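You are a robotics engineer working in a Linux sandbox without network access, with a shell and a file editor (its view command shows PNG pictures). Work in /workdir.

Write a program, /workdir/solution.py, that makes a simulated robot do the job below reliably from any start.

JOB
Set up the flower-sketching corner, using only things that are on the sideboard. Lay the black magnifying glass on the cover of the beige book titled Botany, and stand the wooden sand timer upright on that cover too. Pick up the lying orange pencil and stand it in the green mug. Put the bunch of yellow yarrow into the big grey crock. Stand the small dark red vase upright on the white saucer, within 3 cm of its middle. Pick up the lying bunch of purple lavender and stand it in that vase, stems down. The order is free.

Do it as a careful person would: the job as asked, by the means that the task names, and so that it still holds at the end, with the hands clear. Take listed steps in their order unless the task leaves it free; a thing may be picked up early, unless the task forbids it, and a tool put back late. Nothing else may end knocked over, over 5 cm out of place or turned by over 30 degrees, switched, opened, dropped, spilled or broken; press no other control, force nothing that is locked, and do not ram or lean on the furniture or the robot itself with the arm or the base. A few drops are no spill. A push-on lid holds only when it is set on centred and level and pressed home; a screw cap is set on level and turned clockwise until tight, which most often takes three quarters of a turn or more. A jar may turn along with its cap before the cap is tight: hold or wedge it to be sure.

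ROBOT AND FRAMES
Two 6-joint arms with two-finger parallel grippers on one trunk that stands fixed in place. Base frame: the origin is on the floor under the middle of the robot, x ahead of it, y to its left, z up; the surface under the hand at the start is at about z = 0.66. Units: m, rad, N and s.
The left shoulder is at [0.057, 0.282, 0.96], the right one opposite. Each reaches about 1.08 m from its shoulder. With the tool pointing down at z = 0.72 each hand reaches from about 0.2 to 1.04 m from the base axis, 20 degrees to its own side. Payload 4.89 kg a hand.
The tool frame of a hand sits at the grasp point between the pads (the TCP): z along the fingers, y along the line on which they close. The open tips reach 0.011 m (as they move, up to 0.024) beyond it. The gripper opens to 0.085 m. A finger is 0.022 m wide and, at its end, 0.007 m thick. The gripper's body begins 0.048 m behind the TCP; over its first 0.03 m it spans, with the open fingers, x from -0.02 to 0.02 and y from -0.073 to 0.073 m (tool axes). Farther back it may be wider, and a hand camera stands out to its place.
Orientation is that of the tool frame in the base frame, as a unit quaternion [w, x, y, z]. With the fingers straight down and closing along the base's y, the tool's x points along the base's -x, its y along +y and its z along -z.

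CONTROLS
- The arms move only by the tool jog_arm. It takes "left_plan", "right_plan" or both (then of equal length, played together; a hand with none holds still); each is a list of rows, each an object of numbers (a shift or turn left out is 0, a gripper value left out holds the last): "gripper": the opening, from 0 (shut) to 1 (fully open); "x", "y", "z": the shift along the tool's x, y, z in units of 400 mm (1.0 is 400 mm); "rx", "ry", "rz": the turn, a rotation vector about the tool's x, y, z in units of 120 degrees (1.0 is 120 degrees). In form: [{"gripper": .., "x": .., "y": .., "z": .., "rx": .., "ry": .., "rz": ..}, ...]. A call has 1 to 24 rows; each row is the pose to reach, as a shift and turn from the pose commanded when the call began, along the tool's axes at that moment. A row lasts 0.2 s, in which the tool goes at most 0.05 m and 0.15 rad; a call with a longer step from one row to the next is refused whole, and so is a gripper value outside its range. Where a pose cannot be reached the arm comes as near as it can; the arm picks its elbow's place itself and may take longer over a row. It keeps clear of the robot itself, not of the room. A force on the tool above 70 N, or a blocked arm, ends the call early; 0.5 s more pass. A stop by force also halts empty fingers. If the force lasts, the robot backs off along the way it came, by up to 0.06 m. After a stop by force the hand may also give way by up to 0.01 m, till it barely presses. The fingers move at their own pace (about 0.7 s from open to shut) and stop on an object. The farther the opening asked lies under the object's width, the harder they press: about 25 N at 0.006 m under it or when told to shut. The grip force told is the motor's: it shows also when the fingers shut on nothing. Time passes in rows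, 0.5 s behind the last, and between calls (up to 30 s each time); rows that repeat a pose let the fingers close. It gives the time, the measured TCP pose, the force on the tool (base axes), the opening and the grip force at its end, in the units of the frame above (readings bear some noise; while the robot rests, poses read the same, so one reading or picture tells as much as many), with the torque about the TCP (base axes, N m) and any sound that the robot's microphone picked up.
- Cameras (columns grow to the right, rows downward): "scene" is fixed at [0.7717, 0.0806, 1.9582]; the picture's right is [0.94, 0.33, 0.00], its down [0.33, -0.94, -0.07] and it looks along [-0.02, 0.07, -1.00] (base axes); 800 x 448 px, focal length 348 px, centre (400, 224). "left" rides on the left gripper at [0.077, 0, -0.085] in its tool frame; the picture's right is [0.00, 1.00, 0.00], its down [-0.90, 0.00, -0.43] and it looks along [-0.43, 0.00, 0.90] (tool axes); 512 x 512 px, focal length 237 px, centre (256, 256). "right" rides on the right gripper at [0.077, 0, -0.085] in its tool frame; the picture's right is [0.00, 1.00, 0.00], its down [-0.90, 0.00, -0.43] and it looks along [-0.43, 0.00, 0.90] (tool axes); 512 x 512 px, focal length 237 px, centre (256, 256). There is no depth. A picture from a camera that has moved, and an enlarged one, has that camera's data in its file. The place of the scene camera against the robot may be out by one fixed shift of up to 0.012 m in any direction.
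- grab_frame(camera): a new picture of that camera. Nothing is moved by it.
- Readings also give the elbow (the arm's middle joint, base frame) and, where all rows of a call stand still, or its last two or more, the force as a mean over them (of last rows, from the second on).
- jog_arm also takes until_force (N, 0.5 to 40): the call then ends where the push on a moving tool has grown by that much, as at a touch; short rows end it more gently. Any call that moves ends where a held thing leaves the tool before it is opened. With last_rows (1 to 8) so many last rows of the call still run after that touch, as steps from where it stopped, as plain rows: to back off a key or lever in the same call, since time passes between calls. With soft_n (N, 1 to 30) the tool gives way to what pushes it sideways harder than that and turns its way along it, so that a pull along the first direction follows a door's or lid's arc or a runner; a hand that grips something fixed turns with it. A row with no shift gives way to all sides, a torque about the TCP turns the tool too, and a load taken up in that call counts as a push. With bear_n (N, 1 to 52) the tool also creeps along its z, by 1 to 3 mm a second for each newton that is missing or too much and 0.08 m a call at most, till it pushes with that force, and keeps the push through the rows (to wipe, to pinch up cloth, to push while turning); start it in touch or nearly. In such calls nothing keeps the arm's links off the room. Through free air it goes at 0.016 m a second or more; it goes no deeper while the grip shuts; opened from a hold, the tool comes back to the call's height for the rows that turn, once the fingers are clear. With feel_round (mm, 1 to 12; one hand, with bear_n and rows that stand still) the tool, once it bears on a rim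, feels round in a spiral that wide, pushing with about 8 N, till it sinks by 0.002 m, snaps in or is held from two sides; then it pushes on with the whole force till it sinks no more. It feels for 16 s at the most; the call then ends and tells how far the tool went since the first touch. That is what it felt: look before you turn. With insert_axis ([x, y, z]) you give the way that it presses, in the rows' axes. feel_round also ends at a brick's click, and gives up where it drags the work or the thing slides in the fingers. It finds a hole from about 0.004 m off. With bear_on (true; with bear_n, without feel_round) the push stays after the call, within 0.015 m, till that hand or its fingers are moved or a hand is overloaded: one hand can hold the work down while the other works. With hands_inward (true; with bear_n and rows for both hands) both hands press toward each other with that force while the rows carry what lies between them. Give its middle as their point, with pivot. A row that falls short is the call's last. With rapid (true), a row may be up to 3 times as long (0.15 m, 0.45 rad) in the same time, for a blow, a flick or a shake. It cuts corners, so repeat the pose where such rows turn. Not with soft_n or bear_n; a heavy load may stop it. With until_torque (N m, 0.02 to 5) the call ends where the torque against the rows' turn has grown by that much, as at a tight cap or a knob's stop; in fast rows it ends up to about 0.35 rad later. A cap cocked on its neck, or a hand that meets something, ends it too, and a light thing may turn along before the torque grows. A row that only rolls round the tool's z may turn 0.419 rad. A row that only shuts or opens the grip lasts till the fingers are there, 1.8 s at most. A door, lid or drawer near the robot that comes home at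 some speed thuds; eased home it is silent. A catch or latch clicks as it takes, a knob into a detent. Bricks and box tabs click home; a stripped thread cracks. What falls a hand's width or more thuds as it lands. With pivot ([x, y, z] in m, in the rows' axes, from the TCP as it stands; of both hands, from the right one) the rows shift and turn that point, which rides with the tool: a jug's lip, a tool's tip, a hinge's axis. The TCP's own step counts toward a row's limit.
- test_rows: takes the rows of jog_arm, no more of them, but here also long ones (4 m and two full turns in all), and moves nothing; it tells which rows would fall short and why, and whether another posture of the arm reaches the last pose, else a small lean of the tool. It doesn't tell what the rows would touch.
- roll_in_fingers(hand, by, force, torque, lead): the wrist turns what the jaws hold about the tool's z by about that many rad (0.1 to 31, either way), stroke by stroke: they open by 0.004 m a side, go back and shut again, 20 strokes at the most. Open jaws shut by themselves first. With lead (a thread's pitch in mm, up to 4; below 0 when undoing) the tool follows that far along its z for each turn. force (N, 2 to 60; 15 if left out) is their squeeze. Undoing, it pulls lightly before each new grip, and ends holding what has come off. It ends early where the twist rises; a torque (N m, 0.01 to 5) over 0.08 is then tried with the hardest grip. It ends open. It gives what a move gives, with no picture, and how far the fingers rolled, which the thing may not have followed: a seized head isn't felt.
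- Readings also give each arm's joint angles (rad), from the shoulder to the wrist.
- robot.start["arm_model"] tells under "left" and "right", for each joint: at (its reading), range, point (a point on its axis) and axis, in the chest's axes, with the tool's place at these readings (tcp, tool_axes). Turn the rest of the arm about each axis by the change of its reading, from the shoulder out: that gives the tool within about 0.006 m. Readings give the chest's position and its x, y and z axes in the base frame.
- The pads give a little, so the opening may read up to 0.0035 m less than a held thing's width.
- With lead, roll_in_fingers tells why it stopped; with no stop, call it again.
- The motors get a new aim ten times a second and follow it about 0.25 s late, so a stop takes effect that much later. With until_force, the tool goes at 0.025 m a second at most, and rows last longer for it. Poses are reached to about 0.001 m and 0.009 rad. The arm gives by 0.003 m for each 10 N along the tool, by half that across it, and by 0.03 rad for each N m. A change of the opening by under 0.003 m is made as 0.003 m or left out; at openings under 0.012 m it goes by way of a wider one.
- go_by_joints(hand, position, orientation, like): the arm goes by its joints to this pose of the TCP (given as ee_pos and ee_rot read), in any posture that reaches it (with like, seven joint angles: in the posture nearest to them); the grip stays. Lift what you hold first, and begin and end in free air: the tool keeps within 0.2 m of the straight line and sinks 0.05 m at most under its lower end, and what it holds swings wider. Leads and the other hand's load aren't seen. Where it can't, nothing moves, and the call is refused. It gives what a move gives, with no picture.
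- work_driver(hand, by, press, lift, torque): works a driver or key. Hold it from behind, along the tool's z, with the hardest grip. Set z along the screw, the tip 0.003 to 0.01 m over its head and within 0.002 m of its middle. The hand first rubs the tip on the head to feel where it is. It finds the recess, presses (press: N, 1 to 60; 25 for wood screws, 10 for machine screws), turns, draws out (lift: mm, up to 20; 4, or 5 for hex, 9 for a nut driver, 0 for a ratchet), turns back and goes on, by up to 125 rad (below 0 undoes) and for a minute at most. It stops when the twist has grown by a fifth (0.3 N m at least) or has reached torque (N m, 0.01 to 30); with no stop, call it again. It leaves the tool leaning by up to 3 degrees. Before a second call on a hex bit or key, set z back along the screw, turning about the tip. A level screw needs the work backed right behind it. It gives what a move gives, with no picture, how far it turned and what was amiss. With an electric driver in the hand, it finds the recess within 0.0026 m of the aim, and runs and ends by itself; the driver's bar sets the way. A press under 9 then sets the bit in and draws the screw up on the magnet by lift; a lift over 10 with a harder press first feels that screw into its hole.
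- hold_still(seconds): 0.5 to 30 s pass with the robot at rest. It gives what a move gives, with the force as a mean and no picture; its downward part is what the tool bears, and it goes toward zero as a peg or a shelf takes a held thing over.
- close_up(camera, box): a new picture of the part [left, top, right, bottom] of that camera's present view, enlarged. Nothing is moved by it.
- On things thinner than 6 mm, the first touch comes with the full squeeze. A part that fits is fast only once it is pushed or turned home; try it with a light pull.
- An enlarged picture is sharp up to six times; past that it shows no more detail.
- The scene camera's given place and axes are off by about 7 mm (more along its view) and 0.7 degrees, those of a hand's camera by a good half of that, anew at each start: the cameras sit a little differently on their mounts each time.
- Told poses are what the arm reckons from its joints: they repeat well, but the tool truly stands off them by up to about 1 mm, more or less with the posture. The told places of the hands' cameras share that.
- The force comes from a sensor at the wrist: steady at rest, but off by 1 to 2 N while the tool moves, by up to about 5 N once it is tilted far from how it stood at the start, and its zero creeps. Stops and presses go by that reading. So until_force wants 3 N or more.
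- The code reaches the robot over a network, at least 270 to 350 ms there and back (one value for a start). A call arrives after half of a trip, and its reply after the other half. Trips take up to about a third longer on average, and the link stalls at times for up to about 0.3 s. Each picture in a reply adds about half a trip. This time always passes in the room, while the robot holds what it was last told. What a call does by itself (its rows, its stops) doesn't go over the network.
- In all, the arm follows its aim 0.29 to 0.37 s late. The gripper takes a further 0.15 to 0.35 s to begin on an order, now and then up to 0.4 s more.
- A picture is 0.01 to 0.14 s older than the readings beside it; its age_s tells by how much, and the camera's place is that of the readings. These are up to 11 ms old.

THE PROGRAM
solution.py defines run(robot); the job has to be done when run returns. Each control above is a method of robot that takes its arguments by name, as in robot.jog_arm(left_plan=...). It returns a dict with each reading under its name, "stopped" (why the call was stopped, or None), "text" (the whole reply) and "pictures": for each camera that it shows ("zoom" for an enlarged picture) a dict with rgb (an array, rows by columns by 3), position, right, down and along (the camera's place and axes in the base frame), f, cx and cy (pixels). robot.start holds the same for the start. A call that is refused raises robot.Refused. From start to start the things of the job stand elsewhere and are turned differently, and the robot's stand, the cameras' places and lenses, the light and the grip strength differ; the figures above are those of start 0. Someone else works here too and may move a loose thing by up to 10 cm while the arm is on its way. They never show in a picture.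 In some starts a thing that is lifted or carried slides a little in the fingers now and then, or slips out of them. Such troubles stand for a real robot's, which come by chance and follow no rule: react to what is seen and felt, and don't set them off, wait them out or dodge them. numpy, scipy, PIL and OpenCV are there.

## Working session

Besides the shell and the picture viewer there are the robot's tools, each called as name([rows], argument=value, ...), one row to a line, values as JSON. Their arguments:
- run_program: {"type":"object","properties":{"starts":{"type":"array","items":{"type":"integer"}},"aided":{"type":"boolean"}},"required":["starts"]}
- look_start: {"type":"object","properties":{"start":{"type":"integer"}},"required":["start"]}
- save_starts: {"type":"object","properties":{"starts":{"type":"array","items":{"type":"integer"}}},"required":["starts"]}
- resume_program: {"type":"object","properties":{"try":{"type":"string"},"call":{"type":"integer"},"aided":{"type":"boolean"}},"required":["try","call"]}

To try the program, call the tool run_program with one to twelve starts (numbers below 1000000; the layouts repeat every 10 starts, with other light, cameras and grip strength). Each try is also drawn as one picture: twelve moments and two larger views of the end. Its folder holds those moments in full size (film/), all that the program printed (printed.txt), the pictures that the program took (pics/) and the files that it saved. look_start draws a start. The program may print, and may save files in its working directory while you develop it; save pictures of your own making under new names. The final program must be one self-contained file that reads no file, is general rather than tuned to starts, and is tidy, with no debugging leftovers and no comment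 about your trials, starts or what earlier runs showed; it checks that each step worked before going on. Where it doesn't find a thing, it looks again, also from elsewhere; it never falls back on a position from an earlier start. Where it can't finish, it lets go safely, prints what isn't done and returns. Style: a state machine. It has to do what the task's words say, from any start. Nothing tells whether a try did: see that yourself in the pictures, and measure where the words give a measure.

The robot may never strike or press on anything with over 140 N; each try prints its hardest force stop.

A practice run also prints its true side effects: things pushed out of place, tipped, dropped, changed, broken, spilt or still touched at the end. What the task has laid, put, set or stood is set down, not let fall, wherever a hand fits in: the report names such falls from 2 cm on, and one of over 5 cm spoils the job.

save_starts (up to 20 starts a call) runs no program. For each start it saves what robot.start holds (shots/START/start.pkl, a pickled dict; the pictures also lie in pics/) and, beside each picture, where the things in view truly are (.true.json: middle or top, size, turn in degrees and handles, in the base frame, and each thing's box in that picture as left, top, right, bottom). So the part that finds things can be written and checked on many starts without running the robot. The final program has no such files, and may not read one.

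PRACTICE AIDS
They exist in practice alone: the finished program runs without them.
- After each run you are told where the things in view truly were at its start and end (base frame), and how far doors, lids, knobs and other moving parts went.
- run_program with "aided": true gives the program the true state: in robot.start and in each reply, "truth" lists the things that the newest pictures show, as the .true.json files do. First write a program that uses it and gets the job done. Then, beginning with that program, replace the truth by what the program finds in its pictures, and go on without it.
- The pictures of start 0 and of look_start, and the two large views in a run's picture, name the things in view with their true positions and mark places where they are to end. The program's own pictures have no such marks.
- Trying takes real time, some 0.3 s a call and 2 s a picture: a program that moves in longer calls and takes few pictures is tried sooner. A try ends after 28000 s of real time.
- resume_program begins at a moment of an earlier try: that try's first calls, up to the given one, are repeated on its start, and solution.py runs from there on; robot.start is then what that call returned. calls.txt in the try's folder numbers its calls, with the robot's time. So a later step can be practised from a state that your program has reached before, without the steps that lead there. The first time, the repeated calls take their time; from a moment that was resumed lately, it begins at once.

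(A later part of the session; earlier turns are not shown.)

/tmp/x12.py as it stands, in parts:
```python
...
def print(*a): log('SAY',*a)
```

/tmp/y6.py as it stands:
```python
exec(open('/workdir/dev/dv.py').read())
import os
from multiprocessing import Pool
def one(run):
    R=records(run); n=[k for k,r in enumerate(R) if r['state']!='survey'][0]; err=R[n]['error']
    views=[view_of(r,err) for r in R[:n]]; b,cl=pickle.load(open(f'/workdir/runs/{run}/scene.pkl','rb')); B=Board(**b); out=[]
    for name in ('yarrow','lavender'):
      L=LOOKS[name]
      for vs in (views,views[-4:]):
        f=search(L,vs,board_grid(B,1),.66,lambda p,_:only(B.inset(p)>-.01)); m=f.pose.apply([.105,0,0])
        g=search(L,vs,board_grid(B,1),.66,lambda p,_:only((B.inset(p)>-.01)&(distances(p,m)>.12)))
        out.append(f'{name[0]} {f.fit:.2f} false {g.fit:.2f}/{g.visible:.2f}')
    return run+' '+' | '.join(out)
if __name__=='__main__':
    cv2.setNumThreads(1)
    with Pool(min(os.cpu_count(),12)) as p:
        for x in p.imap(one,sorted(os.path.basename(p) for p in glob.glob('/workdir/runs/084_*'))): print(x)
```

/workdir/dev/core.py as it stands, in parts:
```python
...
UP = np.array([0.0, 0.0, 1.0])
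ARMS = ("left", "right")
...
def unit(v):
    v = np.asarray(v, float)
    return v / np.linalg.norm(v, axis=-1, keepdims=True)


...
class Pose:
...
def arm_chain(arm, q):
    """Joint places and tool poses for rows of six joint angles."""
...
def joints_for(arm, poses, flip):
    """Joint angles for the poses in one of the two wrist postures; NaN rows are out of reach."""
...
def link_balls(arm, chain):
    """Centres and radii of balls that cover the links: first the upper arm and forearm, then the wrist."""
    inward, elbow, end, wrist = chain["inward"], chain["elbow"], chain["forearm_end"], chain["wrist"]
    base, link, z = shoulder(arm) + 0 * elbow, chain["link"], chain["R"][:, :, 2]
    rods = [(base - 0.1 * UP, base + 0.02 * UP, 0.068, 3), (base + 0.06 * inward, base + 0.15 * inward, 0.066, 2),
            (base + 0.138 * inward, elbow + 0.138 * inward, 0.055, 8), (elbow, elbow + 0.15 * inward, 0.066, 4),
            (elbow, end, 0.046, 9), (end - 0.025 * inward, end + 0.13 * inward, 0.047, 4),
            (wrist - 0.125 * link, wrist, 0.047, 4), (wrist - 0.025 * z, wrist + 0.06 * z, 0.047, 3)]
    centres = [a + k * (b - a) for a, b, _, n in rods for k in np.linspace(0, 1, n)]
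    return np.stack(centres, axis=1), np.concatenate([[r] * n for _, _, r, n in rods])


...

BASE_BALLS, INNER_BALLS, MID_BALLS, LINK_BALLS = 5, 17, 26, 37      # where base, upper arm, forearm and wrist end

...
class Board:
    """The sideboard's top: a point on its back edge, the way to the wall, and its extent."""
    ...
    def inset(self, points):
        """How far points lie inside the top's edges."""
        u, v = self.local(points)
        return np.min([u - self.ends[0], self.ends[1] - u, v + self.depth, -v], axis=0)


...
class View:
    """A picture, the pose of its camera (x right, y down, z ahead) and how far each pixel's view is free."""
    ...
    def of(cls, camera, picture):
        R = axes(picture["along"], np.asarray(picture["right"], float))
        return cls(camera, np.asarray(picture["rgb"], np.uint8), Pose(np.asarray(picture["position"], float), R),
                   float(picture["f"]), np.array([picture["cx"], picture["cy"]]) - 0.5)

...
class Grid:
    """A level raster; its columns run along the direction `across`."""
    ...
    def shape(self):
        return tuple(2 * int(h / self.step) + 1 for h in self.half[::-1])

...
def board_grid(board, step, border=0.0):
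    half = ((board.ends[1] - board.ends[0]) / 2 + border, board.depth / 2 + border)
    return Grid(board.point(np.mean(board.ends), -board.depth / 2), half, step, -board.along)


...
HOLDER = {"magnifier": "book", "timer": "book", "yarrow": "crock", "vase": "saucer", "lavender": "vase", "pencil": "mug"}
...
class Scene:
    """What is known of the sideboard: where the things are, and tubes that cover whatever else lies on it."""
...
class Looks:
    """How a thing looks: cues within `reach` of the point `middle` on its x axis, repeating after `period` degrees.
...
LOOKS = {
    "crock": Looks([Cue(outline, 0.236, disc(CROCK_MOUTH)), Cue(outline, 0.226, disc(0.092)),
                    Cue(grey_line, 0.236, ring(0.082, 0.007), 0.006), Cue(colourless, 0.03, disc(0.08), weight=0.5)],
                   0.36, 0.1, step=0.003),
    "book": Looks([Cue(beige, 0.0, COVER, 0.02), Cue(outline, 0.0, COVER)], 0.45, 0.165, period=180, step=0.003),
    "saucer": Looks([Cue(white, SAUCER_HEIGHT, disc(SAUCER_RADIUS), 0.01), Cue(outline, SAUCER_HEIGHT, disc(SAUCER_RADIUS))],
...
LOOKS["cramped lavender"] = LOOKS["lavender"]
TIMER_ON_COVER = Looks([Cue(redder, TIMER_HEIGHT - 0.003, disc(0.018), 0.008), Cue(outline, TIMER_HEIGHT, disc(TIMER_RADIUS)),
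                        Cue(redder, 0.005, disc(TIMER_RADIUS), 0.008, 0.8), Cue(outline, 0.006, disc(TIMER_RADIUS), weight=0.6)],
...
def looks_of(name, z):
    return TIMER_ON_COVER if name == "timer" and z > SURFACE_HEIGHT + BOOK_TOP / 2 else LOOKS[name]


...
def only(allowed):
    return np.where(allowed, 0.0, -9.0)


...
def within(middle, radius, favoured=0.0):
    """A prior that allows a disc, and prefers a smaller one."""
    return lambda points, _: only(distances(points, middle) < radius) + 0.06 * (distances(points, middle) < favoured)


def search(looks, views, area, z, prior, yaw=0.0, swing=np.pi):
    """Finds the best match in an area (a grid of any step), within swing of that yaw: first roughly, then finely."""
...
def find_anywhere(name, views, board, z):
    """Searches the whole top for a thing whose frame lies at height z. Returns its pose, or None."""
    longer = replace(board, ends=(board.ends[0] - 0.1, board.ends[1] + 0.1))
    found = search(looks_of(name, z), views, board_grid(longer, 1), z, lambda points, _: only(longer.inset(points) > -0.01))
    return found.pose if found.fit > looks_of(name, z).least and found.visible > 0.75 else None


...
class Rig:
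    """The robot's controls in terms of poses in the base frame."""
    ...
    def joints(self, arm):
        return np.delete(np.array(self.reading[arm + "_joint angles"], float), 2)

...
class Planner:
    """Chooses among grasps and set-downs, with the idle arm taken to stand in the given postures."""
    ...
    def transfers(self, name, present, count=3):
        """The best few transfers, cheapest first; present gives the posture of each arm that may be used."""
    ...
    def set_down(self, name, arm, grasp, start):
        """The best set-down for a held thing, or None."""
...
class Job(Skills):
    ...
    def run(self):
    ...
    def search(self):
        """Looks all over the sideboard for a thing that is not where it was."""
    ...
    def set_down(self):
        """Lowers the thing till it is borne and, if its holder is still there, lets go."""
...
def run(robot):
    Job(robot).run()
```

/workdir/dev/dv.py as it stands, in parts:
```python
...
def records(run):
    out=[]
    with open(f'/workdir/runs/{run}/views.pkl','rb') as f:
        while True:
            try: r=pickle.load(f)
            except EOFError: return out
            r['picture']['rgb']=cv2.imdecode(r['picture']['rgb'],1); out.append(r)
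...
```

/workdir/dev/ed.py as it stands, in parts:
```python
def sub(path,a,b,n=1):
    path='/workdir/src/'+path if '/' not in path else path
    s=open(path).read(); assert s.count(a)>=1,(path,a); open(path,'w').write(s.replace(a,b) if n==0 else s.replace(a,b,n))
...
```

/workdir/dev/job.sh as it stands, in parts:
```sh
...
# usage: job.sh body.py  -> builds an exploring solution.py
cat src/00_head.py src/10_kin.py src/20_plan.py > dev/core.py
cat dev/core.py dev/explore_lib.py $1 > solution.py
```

View /workdir/runs/086_start66/film.png

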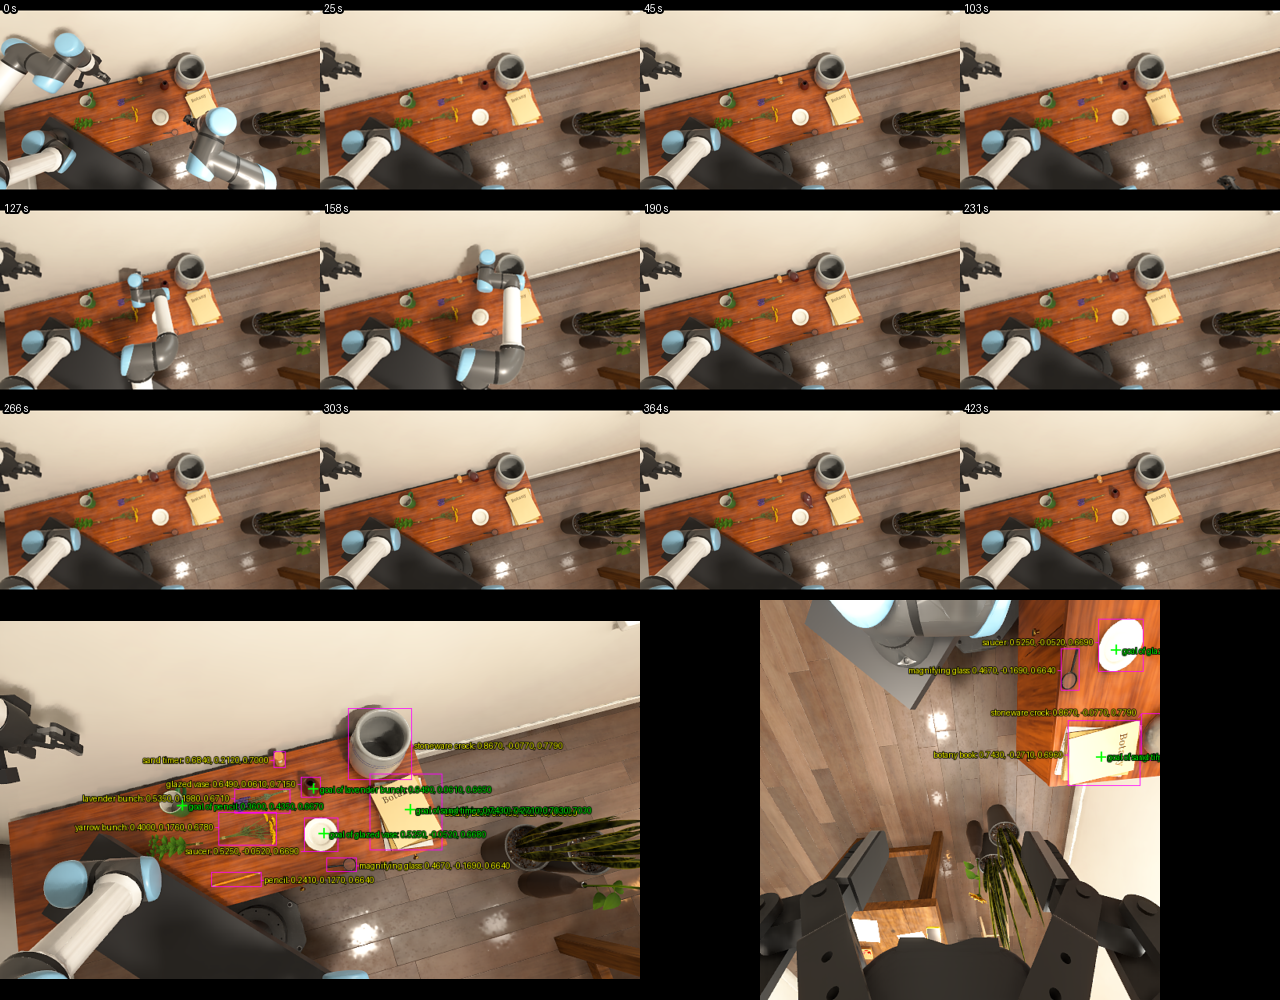

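```bash
cd /workdir; cp dev/core.py /tmp/core_old.py; python3 - <<'E'
exec(open('/workdir/dev/ed.py').read())
sub('10_kin.py','''(wrist - 0.025 * z, wrist + 0.06 * z, 0.047, 3)]''','''(wrist - 0.025 * z, wrist + 0.06 * z, 0.047, 3),
            (end + 0.045 * unit(end - elbow), end, 0.046, 1)]''')
sub('10_kin.py','5, 17, 26, 37 ','5, 17, 26, 38 ')
sub('10_kin.py','first the upper arm and forearm, then the wrist."""','the upper arm and forearm, the wrist, and the forearm\'s tip."""')
sub('40_find.py','''TIMER_ON_COVER = Looks(''','''YARROW_AMONG_GREENS = replace(LOOKS["yarrow"], cues=[replace(cue, weight=2.0) if cue.feature is yellow else cue
                                                     for cue in LOOKS["yarrow"].cues], least=0.275)
TIMER_ON_COVER = Looks(''')
sub('40_find.py','''    found = search(looks_of(name, z), views, board_grid(longer, 1), z, lambda points, _: only(longer.inset(points) > -0.01))
    return found.pose if found.fit > looks_of(name, z).least and found.visible > 0.75 else None''','''    looks = YARROW_AMONG_GREENS if name == "yarrow" else looks_of(name, z)
    found = search(looks, views, board_grid(longer, 1), z, lambda points, _: only(longer.inset(points) > -0.01))
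    return found.pose if found.fit > looks.least and found.visible > 0.75 else None''')
E
bash dev/mk.sh; nproc
sed -i "s/for name in ('yarrow','lavender'):/for name in ('yarrow',):/; s/L=LOOKS\[name\]/L=YARROW_AMONG_GREENS/" /tmp/y6.py
cat > /tmp/y10.py <<'E'
import sys,os
os.environ['OMP_NUM_THREADS']='1'; os.environ['OPENBLAS_NUM_THREADS']='1'
src=open('/tmp/w1.py').read().split("if __name__")[0]; exec(src)
sys.path.insert(0,'/tmp'); import core_old, core
from multiprocessing import Pool
def one(run):
    R=records(run); n=[k for k,r in enumerate(R) if r['state']!='survey'][0]; b,cl=pickle.load(open(f'/workdir/runs/{run}/scene.pkl','rb')); out=[]
    class Rb: start=R[n-1]['reading']
    park={a:Rig(Rb).joints(a) for a in ARMS}
    for k,name in enumerate(HOLDER):
        rs=[r for r in R if r['state']=='approach' and r['name']==name]
        if not rs: continue
        r=rs[-1]; res=[]
        for M in (core_old,core):
            sc=M.Scene(M.Board(**b),{k:M.Pose(*v) for k,v in r['things'].items()},cl,set(list(HOLDER)[:k]))
            T=M.Planner(sc,park).transfers(name,park)
            res.append(f"{len(T)}:{T[0].arm[0]}{T[0].cost:.1f}z{M.arm_chain(T[0].arm,M.joints_for(T[0].arm,[T[0].set_down.pose],np.sign(T[0].q_hover[4]))[0])['forearm_end'][0,2]:.2f}" if T else 'NONE')
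        out.append(name[:3]+(' = '+res[0] if res[0]==res[1] else ' '+' -> '.join(res)))
    return run[-3:]+' '+' | '.join(out)
if __name__=='__main__':
    with Pool(min(os.cpu_count(),12)) as p:
        for x in p.imap(one,sorted(os.path.basename(p) for p in glob.glob('/workdir/runs/084_*'))): print(x,flush=True)
E
timeout 200 python3 /tmp/y10.py; timeout 100 python3 /tmp/y6.py
python3 - <<'E'
exec(open('/workdir/dev/dv.py').read())
from PIL import Image
d='/workdir/runs/090_start224/pics/'
mid=np.array([.4,.176,.66])
for n in ('115_zoom','119_left','121_left','123_left','131_right'):
    p=json.load(open(d+n+'.json')); p['rgb']=np.array(Image.open(d+n+'.png').convert('RGB'))
    v=View.of('x',p); v.free=np.full(v.rgb.shape[:2],100,np.float32)
    print(n,round(search(YARROW_AMONG_GREENS,[v],Grid(mid,(.03,.03),1),.66,within(mid,.03)).fit,2))
E
```

```text
2
150 mag = 3:r1.3z0.97 | tim = 3:r1.8z0.97 | yar = 3:l3.1z1.02 | vas = 3:l0.6z1.02 | lav = 3:l2.6z0.78 | pen = 3:l3.6z0.94
151 mag = 3:r1.3z0.97 | tim 3:r1.0z1.02 -> 3:r1.3z1.02 | yar = 3:l2.9z1.02 | vas = 3:r1.6z0.97 | lav = 3:l3.2z0.78 | pen = 3:r3.1z0.76
152 mag = 3:r1.1z0.97 | tim = 3:r1.4z1.02 | yar = 3:r3.5z1.02 | vas = 3:l0.7z1.02 | lav 3:l1.8z0.78 -> 3:l1.8z0.83 | pen 3:l3.0z0.77 -> 3:r3.2z0.76
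153 mag = 3:r1.1z0.97 | tim = 3:r0.8z1.02 | yar = 3:l3.1z1.02 | vas = 3:r1.7z0.97 | lav = 3:r2.7z1.00 | pen = 3:l2.8z0.94
154 mag = 3:r1.1z0.97 | tim = 3:r2.7z0.91 | yar = 3:l3.0z1.02 | vas = 3:r0.8z1.02 | lav = 3:l1.8z0.84 | pen = 3:l3.7z0.94
155 mag = 3:r1.3z0.97 | tim 3:r1.6z1.02 -> 3:r1.6z1.03 | yar = 3:l3.6z0.98 | vas = 3:r0.6z1.02 | lav = 3:l2.1z0.78 | pen 3:l3.3z0.77 -> 3:l3.5z0.81
156 mag = 3:r1.3z0.97 | tim = 3:r1.5z0.97 | yar = 3:l3.0z1.02 | vas = 3:r1.0z1.02 | lav = 3:r2.3z1.00 | pen = 3:l3.7z0.97
157 mag = 3:r1.1z0.97 | tim = 3:r1.0z1.02 | yar = 3:l3.1z1.02 | vas = 3:r1.2z1.02 | lav = 3:r2.7z1.01 | pen = 3:l3.3z0.94
158 mag = 3:r0.9z0.97 | tim 2:r3.9z0.97 -> NONE | yar = 3:l3.0z1.02 | vas = 3:l1.3z0.97 | lav = 2:r9.4z0.88 | pen = 3:r3.1z0.76
159 mag = 3:r1.4z0.97 | tim = 3:r0.8z1.02 | yar = 3:l3.1z1.02 | vas = 3:l1.3z0.97 | lav = 3:r2.6z0.84 | pen = 3:r3.1z0.76
168 mag = 3:r1.1z0.97 | tim 3:r4.0z0.97 -> 2:r4.9z0.91 | yar = 3:l3.0z1.02 | vas = 3:l0.9z1.02 | pen = 3:r3.1z0.76
178 mag = 3:r0.9z0.97 | tim 3:r3.9z0.97 -> 2:r4.8z0.91 | yar = 3:l3.0z1.02 | vas = 3:l1.0z1.02 | pen = 3:r3.1z0.76
084_start150 y 0.42 false 0.21/1.00 | y 0.41 false 0.19/1.00
084_start151 y 0.40 false 0.20/1.00 | y 0.41 false 0.19/1.00
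084_start152 y 0.44 false 0.24/1.00 | y 0.47 false 0.25/1.00
084_start153 y 0.44 false 0.22/1.00 | y 0.45 false 0.22/1.00
084_start154 y 0.41 false 0.21/1.00 | y 0.41 false 0.21/1.00
084_start155 y 0.44 false 0.23/1.00 | y 0.43 false 0.21/1.00
084_start156 y 0.44 false 0.24/1.00 | y 0.46 false 0.25/1.00
084_start157 y 0.45 false 0.23/1.00 | y 0.47 false 0.26/1.00
084_start158 y 0.47 false 0.24/1.00 | y 0.46 false 0.23/1.00
084_start159 y 0.39 false 0.20/1.00 | y 0.37 false 0.19/1.00
084_start168 y 0.40 false 0.21/1.00 | y 0.39 false 0.22/1.00
084_start178 y 0.41 false 0.21/1.00 | y 0.40 false 0.21/1.00
115_zoom 0.33
119_left 0.34
121_left 0.35
123_left 0.31
131_right 0.37
```

```bash
cd /workdir; diff /tmp/src_087/10_kin.py src/10_kin.py; cat /tmp/y10.py; grep -n "least" src/*.py | head -20; cmp solution.py /tmp/final_090.py && echo same
```

```text
95c95
<     """Centres and radii of balls that cover the links: first the upper arm and forearm, then the wrist."""
---
>     """Centres and radii of balls that cover the links: the upper arm and forearm, the wrist, and the forearm's tip."""
101c101,102
<             (wrist - 0.125 * link, wrist, 0.047, 4), (wrist - 0.025 * z, wrist + 0.06 * z, 0.047, 3)]
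---
>             (wrist - 0.125 * link, wrist, 0.047, 4), (wrist - 0.025 * z, wrist + 0.06 * z, 0.047, 3),
>             (end + 0.045 * unit(end - elbow), end, 0.046, 1)]
122c123
< BASE_BALLS, INNER_BALLS, MID_BALLS, LINK_BALLS = 5, 17, 26, 37      # where base, upper arm, forearm and wrist end
---
> BASE_BALLS, INNER_BALLS, MID_BALLS, LINK_BALLS = 5, 17, 26, 38      # where base, upper arm, forearm and wrist end
import sys,os
os.environ['OMP_NUM_THREADS']='1'; os.environ['OPENBLAS_NUM_THREADS']='1'
src=open('/tmp/w1.py').read().split("if __name__")[0]; exec(src)
sys.path.insert(0,'/tmp'); import core_old, core
from multiprocessing import Pool
def one(run):
    R=records(run); n=[k for k,r in enumerate(R) if r['state']!='survey'][0]; b,cl=pickle.load(open(f'/workdir/runs/{run}/scene.pkl','rb')); out=[]
    class Rb: start=R[n-1]['reading']
    park={a:Rig(Rb).joints(a) for a in ARMS}
    for k,name in enumerate(HOLDER):
        rs=[r for r in R if r['state']=='approach' and r['name']==name]
        if not rs: continue
        r=rs[-1]; res=[]
        for M in (core_old,core):
            sc=M.Scene(M.Board(**b),{k:M.Pose(*v) for k,v in r['things'].items()},cl,set(list(HOLDER)[:k]))
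            T=M.Planner(sc,park).transfers(name,park)
            res.append(f"{len(T)}:{T[0].arm[0]}{T[0].cost:.1f}z{M.arm_chain(T[0].arm,M.joints_for(T[0].arm,[T[0].set_down.pose],np.sign(T[0].q_hover[4]))[0])['forearm_end'][0,2]:.2f}" if T else 'NONE')
        out.append(name[:3]+(' = '+res[0] if res[0]==res[1] else ' '+' -> '.join(res)))
    return run[-3:]+' '+' | '.join(out)
if __name__=='__main__':
    with Pool(min(os.cpu_count(),12)) as p:
        for x in p.imap(one,sorted(os.path.basename(p) for p in glob.glob('/workdir/runs/084_*'))): print(x,flush=True)
src/00_head.py:9:from scipy.optimize import least_squares
src/10_kin.py:7:WRIST_BEND = 0.22           # the least distance of the fifth joint from its singular angles
src/10_kin.py:17:    q, side = np.atleast_2d(q), SIDE[arm]
src/10_kin.py:117:    eyes, targets = np.broadcast_arrays(np.atleast_2d(eyes), np.atleast_2d(targets))
src/20_plan.py:75:        """The least distance from anything, for each row of joint angles."""
src/20_plan.py:76:        q = np.atleast_2d(q)
src/20_plan.py:98:        """Joint angles along the poses and the least room on the way; no room where a joint would jump."""
src/30_view.py:225:        state = least_squares(misfit, state, x_scale=spread, max_nfev=20).x
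src/40_find.py:97:    return np.atleast_3d((x * x - y * y) + 2j * x * y).sum(axis=2).astype(np.complex64)
src/40_find.py:152:    A fit of `least` is enough to tell it from anything else.
src/40_find.py:155:    least: float
src/40_find.py:195:                                                     for cue in LOOKS["yarrow"].cues], least=0.275)
src/40_find.py:293:    return found.pose if found.fit > looks.least and found.visible > 0.75 else None
src/40_find.py:303:        still_there = found.fit > 0.7 * looks.least and found.visible > 0.4
src/40_find.py:305:    return found.pose if found.fit > looks.least and found.visible > 0.75 else None
src/40_find.py:333:    if found.fit > looks.least and found.visible > 0.5:
src/40_find.py:356:    if found.fit < HEADS_FROM_ABOVE.least or found.visible < 0.5:
src/40_find.py:390:    return found.pose if found.fit > 0.8 * LOOKS["yarrow"].least and found.visible > 0.75 else None
src/65_crew.py:118:                return found.fit < 0.6 * LOOKS[name].least
src/65_crew.py:186:        """Whether the fingers still have the thing; a gentle grip that has gone slack is tightened by the least step."""
same
```

```bash
cd /workdir; sed -n 90,125p src/10_kin.py; nproc
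```

```text
                  (0, s * (0.046 + 0.009 * part), -0.066 - 0.006 * part, 0.02), (0, s * 0.04, -0.085, 0.02)]
    return np.array(balls)


def link_balls(arm, chain):
    """Centres and radii of balls that cover the links: the upper arm and forearm, the wrist, and the forearm's tip."""
    inward, elbow, end, wrist = chain["inward"], chain["elbow"], chain["forearm_end"], chain["wrist"]
    base, link, z = shoulder(arm) + 0 * elbow, chain["link"], chain["R"][:, :, 2]
    rods = [(base - 0.1 * UP, base + 0.02 * UP, 0.068, 3), (base + 0.06 * inward, base + 0.15 * inward, 0.066, 2),
            (base + 0.138 * inward, elbow + 0.138 * inward, 0.055, 8), (elbow, elbow + 0.15 * inward, 0.066, 4),
            (elbow, end, 0.046, 9), (end - 0.025 * inward, end + 0.13 * inward, 0.047, 4),
            (wrist - 0.125 * link, wrist, 0.047, 4), (wrist - 0.025 * z, wrist + 0.06 * z, 0.047, 3),
            (end + 0.045 * unit(end - elbow), end, 0.046, 1)]
    centres = [a + k * (b - a) for a, b, _, n in rods for k in np.linspace(0, 1, n)]
    return np.stack(centres, axis=1), np.concatenate([[r] * n for _, _, r, n in rods])


def arm_balls(arm, q, opening=FULL_OPENING):
    """Centres and radii of balls that cover a whole arm in one posture."""
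    chain = arm_chain(arm, q)
    centres, radii = link_balls(arm, chain)
    hand = np.vstack([finger_balls(opening) + [0, 0, 0, 0.004], hand_balls(opening)])
    return np.vstack([centres[0], hand[:, :3] @ chain["R"][0].T + chain["p"][0]]), np.concatenate([radii, hand[:, 3]])


def blocked(eyes, targets, centres, radii):
    """For each line of sight, whether one of the balls lies on it."""
    eyes, targets = np.broadcast_arrays(np.atleast_2d(eyes), np.atleast_2d(targets))
    line, offset = (targets - eyes)[:, None], centres - eyes[:, None]
    part = np.clip((offset * line).sum(axis=2) / (line ** 2).sum(axis=2), 0, 1)
    return (np.linalg.norm(offset - part[..., None] * line, axis=2) < radii).any(axis=1)


BASE_BALLS, INNER_BALLS, MID_BALLS, LINK_BALLS = 5, 17, 26, 38      # where base, upper arm, forearm and wrist end


2
```

```bash
cd /workdir; python - <<'E'
s=open('src/10_kin.py').read()
s=s.replace('''    rods = [(base - 0.1 * UP,''','''    tip = end + 0.045 * unit(end - elbow) * (end[:, 2:] < LOW_FOREARM)
    rods = [(base - 0.1 * UP,''')
s=s.replace("(end + 0.045 * unit(end - elbow), end, 0.046, 1)]","(tip, tip, 0.046, 1)]")
s=s.replace("WRIST_BEND = 0.22 ","LOW_FOREARM = 0.80          # below this height the forearm's tip is given extra room\nWRIST_BEND = 0.22 ",1)
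open('src/10_kin.py','w').write(s)
s=open('src/40_find.py').read()
s=s.replace("least=0.275","least=0.28")
open('src/40_find.py','w').write(s)
E
sed -n 1,12p src/10_kin.py; bash dev/mk.sh; time python /tmp/y10.py
```

```text
# ---------------------------------------------------------------- the arms

SIDE = {"left": 1.0, "right": -1.0}
UPPER_ARM, FOREARM, WRIST_OFFSET, WRIST_LINK, TOOL_LENGTH = 0.425, 0.392, 0.134, 0.1, 0.242
JOINT_LOW = np.array([-2.92, -1.60, 0.25, -1.11, -2.92, -3.02])
JOINT_HIGH = np.array([2.92, 1.90, 2.80, 4.72, 2.92, 3.02])
LOW_FOREARM = 0.80          # below this height the forearm's tip is given extra room
WRIST_BEND = 0.22           # the least distance of the fifth joint from its singular angles
FULL_OPENING = 0.085


def shoulder(arm):
150 mag = 3:r1.3z0.97 | tim = 3:r1.8z0.97 | yar = 3:l3.1z1.02 | vas = 3:l0.6z1.02 | lav = 3:l2.6z0.78 | pen = 3:l3.6z0.94
151 mag = 3:r1.3z0.97 | tim = 3:r1.0z1.02 | yar = 3:l2.9z1.02 | vas = 3:r1.6z0.97 | lav = 3:l3.2z0.78 | pen = 3:r3.1z0.76
152 mag = 3:r1.1z0.97 | tim = 3:r1.4z1.02 | yar = 3:r3.5z1.02 | vas = 3:l0.7z1.02 | lav 3:l1.8z0.78 -> 3:l1.8z0.83 | pen 3:l3.0z0.77 -> 3:r3.2z0.76
153 mag = 3:r1.1z0.97 | tim = 3:r0.8z1.02 | yar = 3:l3.1z1.02 | vas = 3:r1.7z0.97 | lav = 3:r2.7z1.00 | pen = 3:l2.8z0.94
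154 mag = 3:r1.1z0.97 | tim = 3:r2.7z0.91 | yar = 3:l3.0z1.02 | vas = 3:r0.8z1.02 | lav = 3:l1.8z0.84 | pen = 3:l3.7z0.94
155 mag = 3:r1.3z0.97 | tim = 3:r1.6z1.02 | yar = 3:l3.6z0.98 | vas = 3:r0.6z1.02 | lav = 3:l2.1z0.78 | pen 3:l3.3z0.77 -> 3:l3.5z0.81
156 mag = 3:r1.3z0.97 | tim = 3:r1.5z0.97 | yar = 3:l3.0z1.02 | vas = 3:r1.0z1.02 | lav = 3:r2.3z1.00 | pen = 3:l3.7z0.97
157 mag = 3:r1.1z0.97 | tim = 3:r1.0z1.02 | yar = 3:l3.1z1.02 | vas = 3:r1.2z1.02 | lav = 3:r2.7z1.01 | pen = 3:l3.3z0.94
158 mag = 3:r0.9z0.97 | tim = 2:r3.9z0.97 | yar = 3:l3.0z1.02 | vas = 3:l1.3z0.97 | lav = 2:r9.4z0.88 | pen = 3:r3.1z0.76
159 mag = 3:r1.4z0.97 | tim = 3:r0.8z1.02 | yar = 3:l3.1z1.02 | vas = 3:l1.3z0.97 | lav = 3:r2.6z0.84 | pen = 3:r3.1z0.76
168 mag = 3:r1.1z0.97 | tim = 3:r4.0z0.97 | yar = 3:l3.0z1.02 | vas = 3:l0.9z1.02 | pen = 3:r3.1z0.76
178 mag = 3:r0.9z0.97 | tim = 3:r3.9z0.97 | yar = 3:l3.0z1.02 | vas = 3:l1.0z1.02 | pen = 3:r3.1z0.76
real	0m32.215s
user	0m57.195s
sys	0m3.388s
```

```bash
cd /workdir; cp dev/core.py solution.py; cp solution.py /tmp/final_091.py; python -m pyflakes solution.py 2>/dev/null; python -c "import ast;ast.parse(open('solution.py').read())"; diff /tmp/final_090.py solution.py
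```

```text
108a109
> LOW_FOREARM = 0.80          # below this height the forearm's tip is given extra room
197c198
<     """Centres and radii of balls that cover the links: first the upper arm and forearm, then the wrist."""
---
>     """Centres and radii of balls that cover the links: the upper arm and forearm, the wrist, and the forearm's tip."""
199a201
>     tip = end + 0.045 * unit(end - elbow) * (end[:, 2:] < LOW_FOREARM)
203c205,206
<             (wrist - 0.125 * link, wrist, 0.047, 4), (wrist - 0.025 * z, wrist + 0.06 * z, 0.047, 3)]
---
>             (wrist - 0.125 * link, wrist, 0.047, 4), (wrist - 0.025 * z, wrist + 0.06 * z, 0.047, 3),
>             (tip, tip, 0.046, 1)]
224c227
< BASE_BALLS, INNER_BALLS, MID_BALLS, LINK_BALLS = 5, 17, 26, 37      # where base, upper arm, forearm and wrist end
---
> BASE_BALLS, INNER_BALLS, MID_BALLS, LINK_BALLS = 5, 17, 26, 38      # where base, upper arm, forearm and wrist end
945a949,950
> YARROW_AMONG_GREENS = replace(LOOKS["yarrow"], cues=[replace(cue, weight=2.0) if cue.feature is yellow else cue
>                                                      for cue in LOOKS["yarrow"].cues], least=0.28)
1041,1042c1046,1048
<     found = search(looks_of(name, z), views, board_grid(longer, 1), z, lambda points, _: only(longer.inset(points) > -0.01))
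<     return found.pose if found.fit > looks_of(name, z).least and found.visible > 0.75 else None
---
>     looks = YARROW_AMONG_GREENS if name == "yarrow" else looks_of(name, z)
>     found = search(looks, views, board_grid(longer, 1), z, lambda points, _: only(longer.inset(points) > -0.01))
>     return found.pose if found.fit > looks.least and found.visible > 0.75 else None
```

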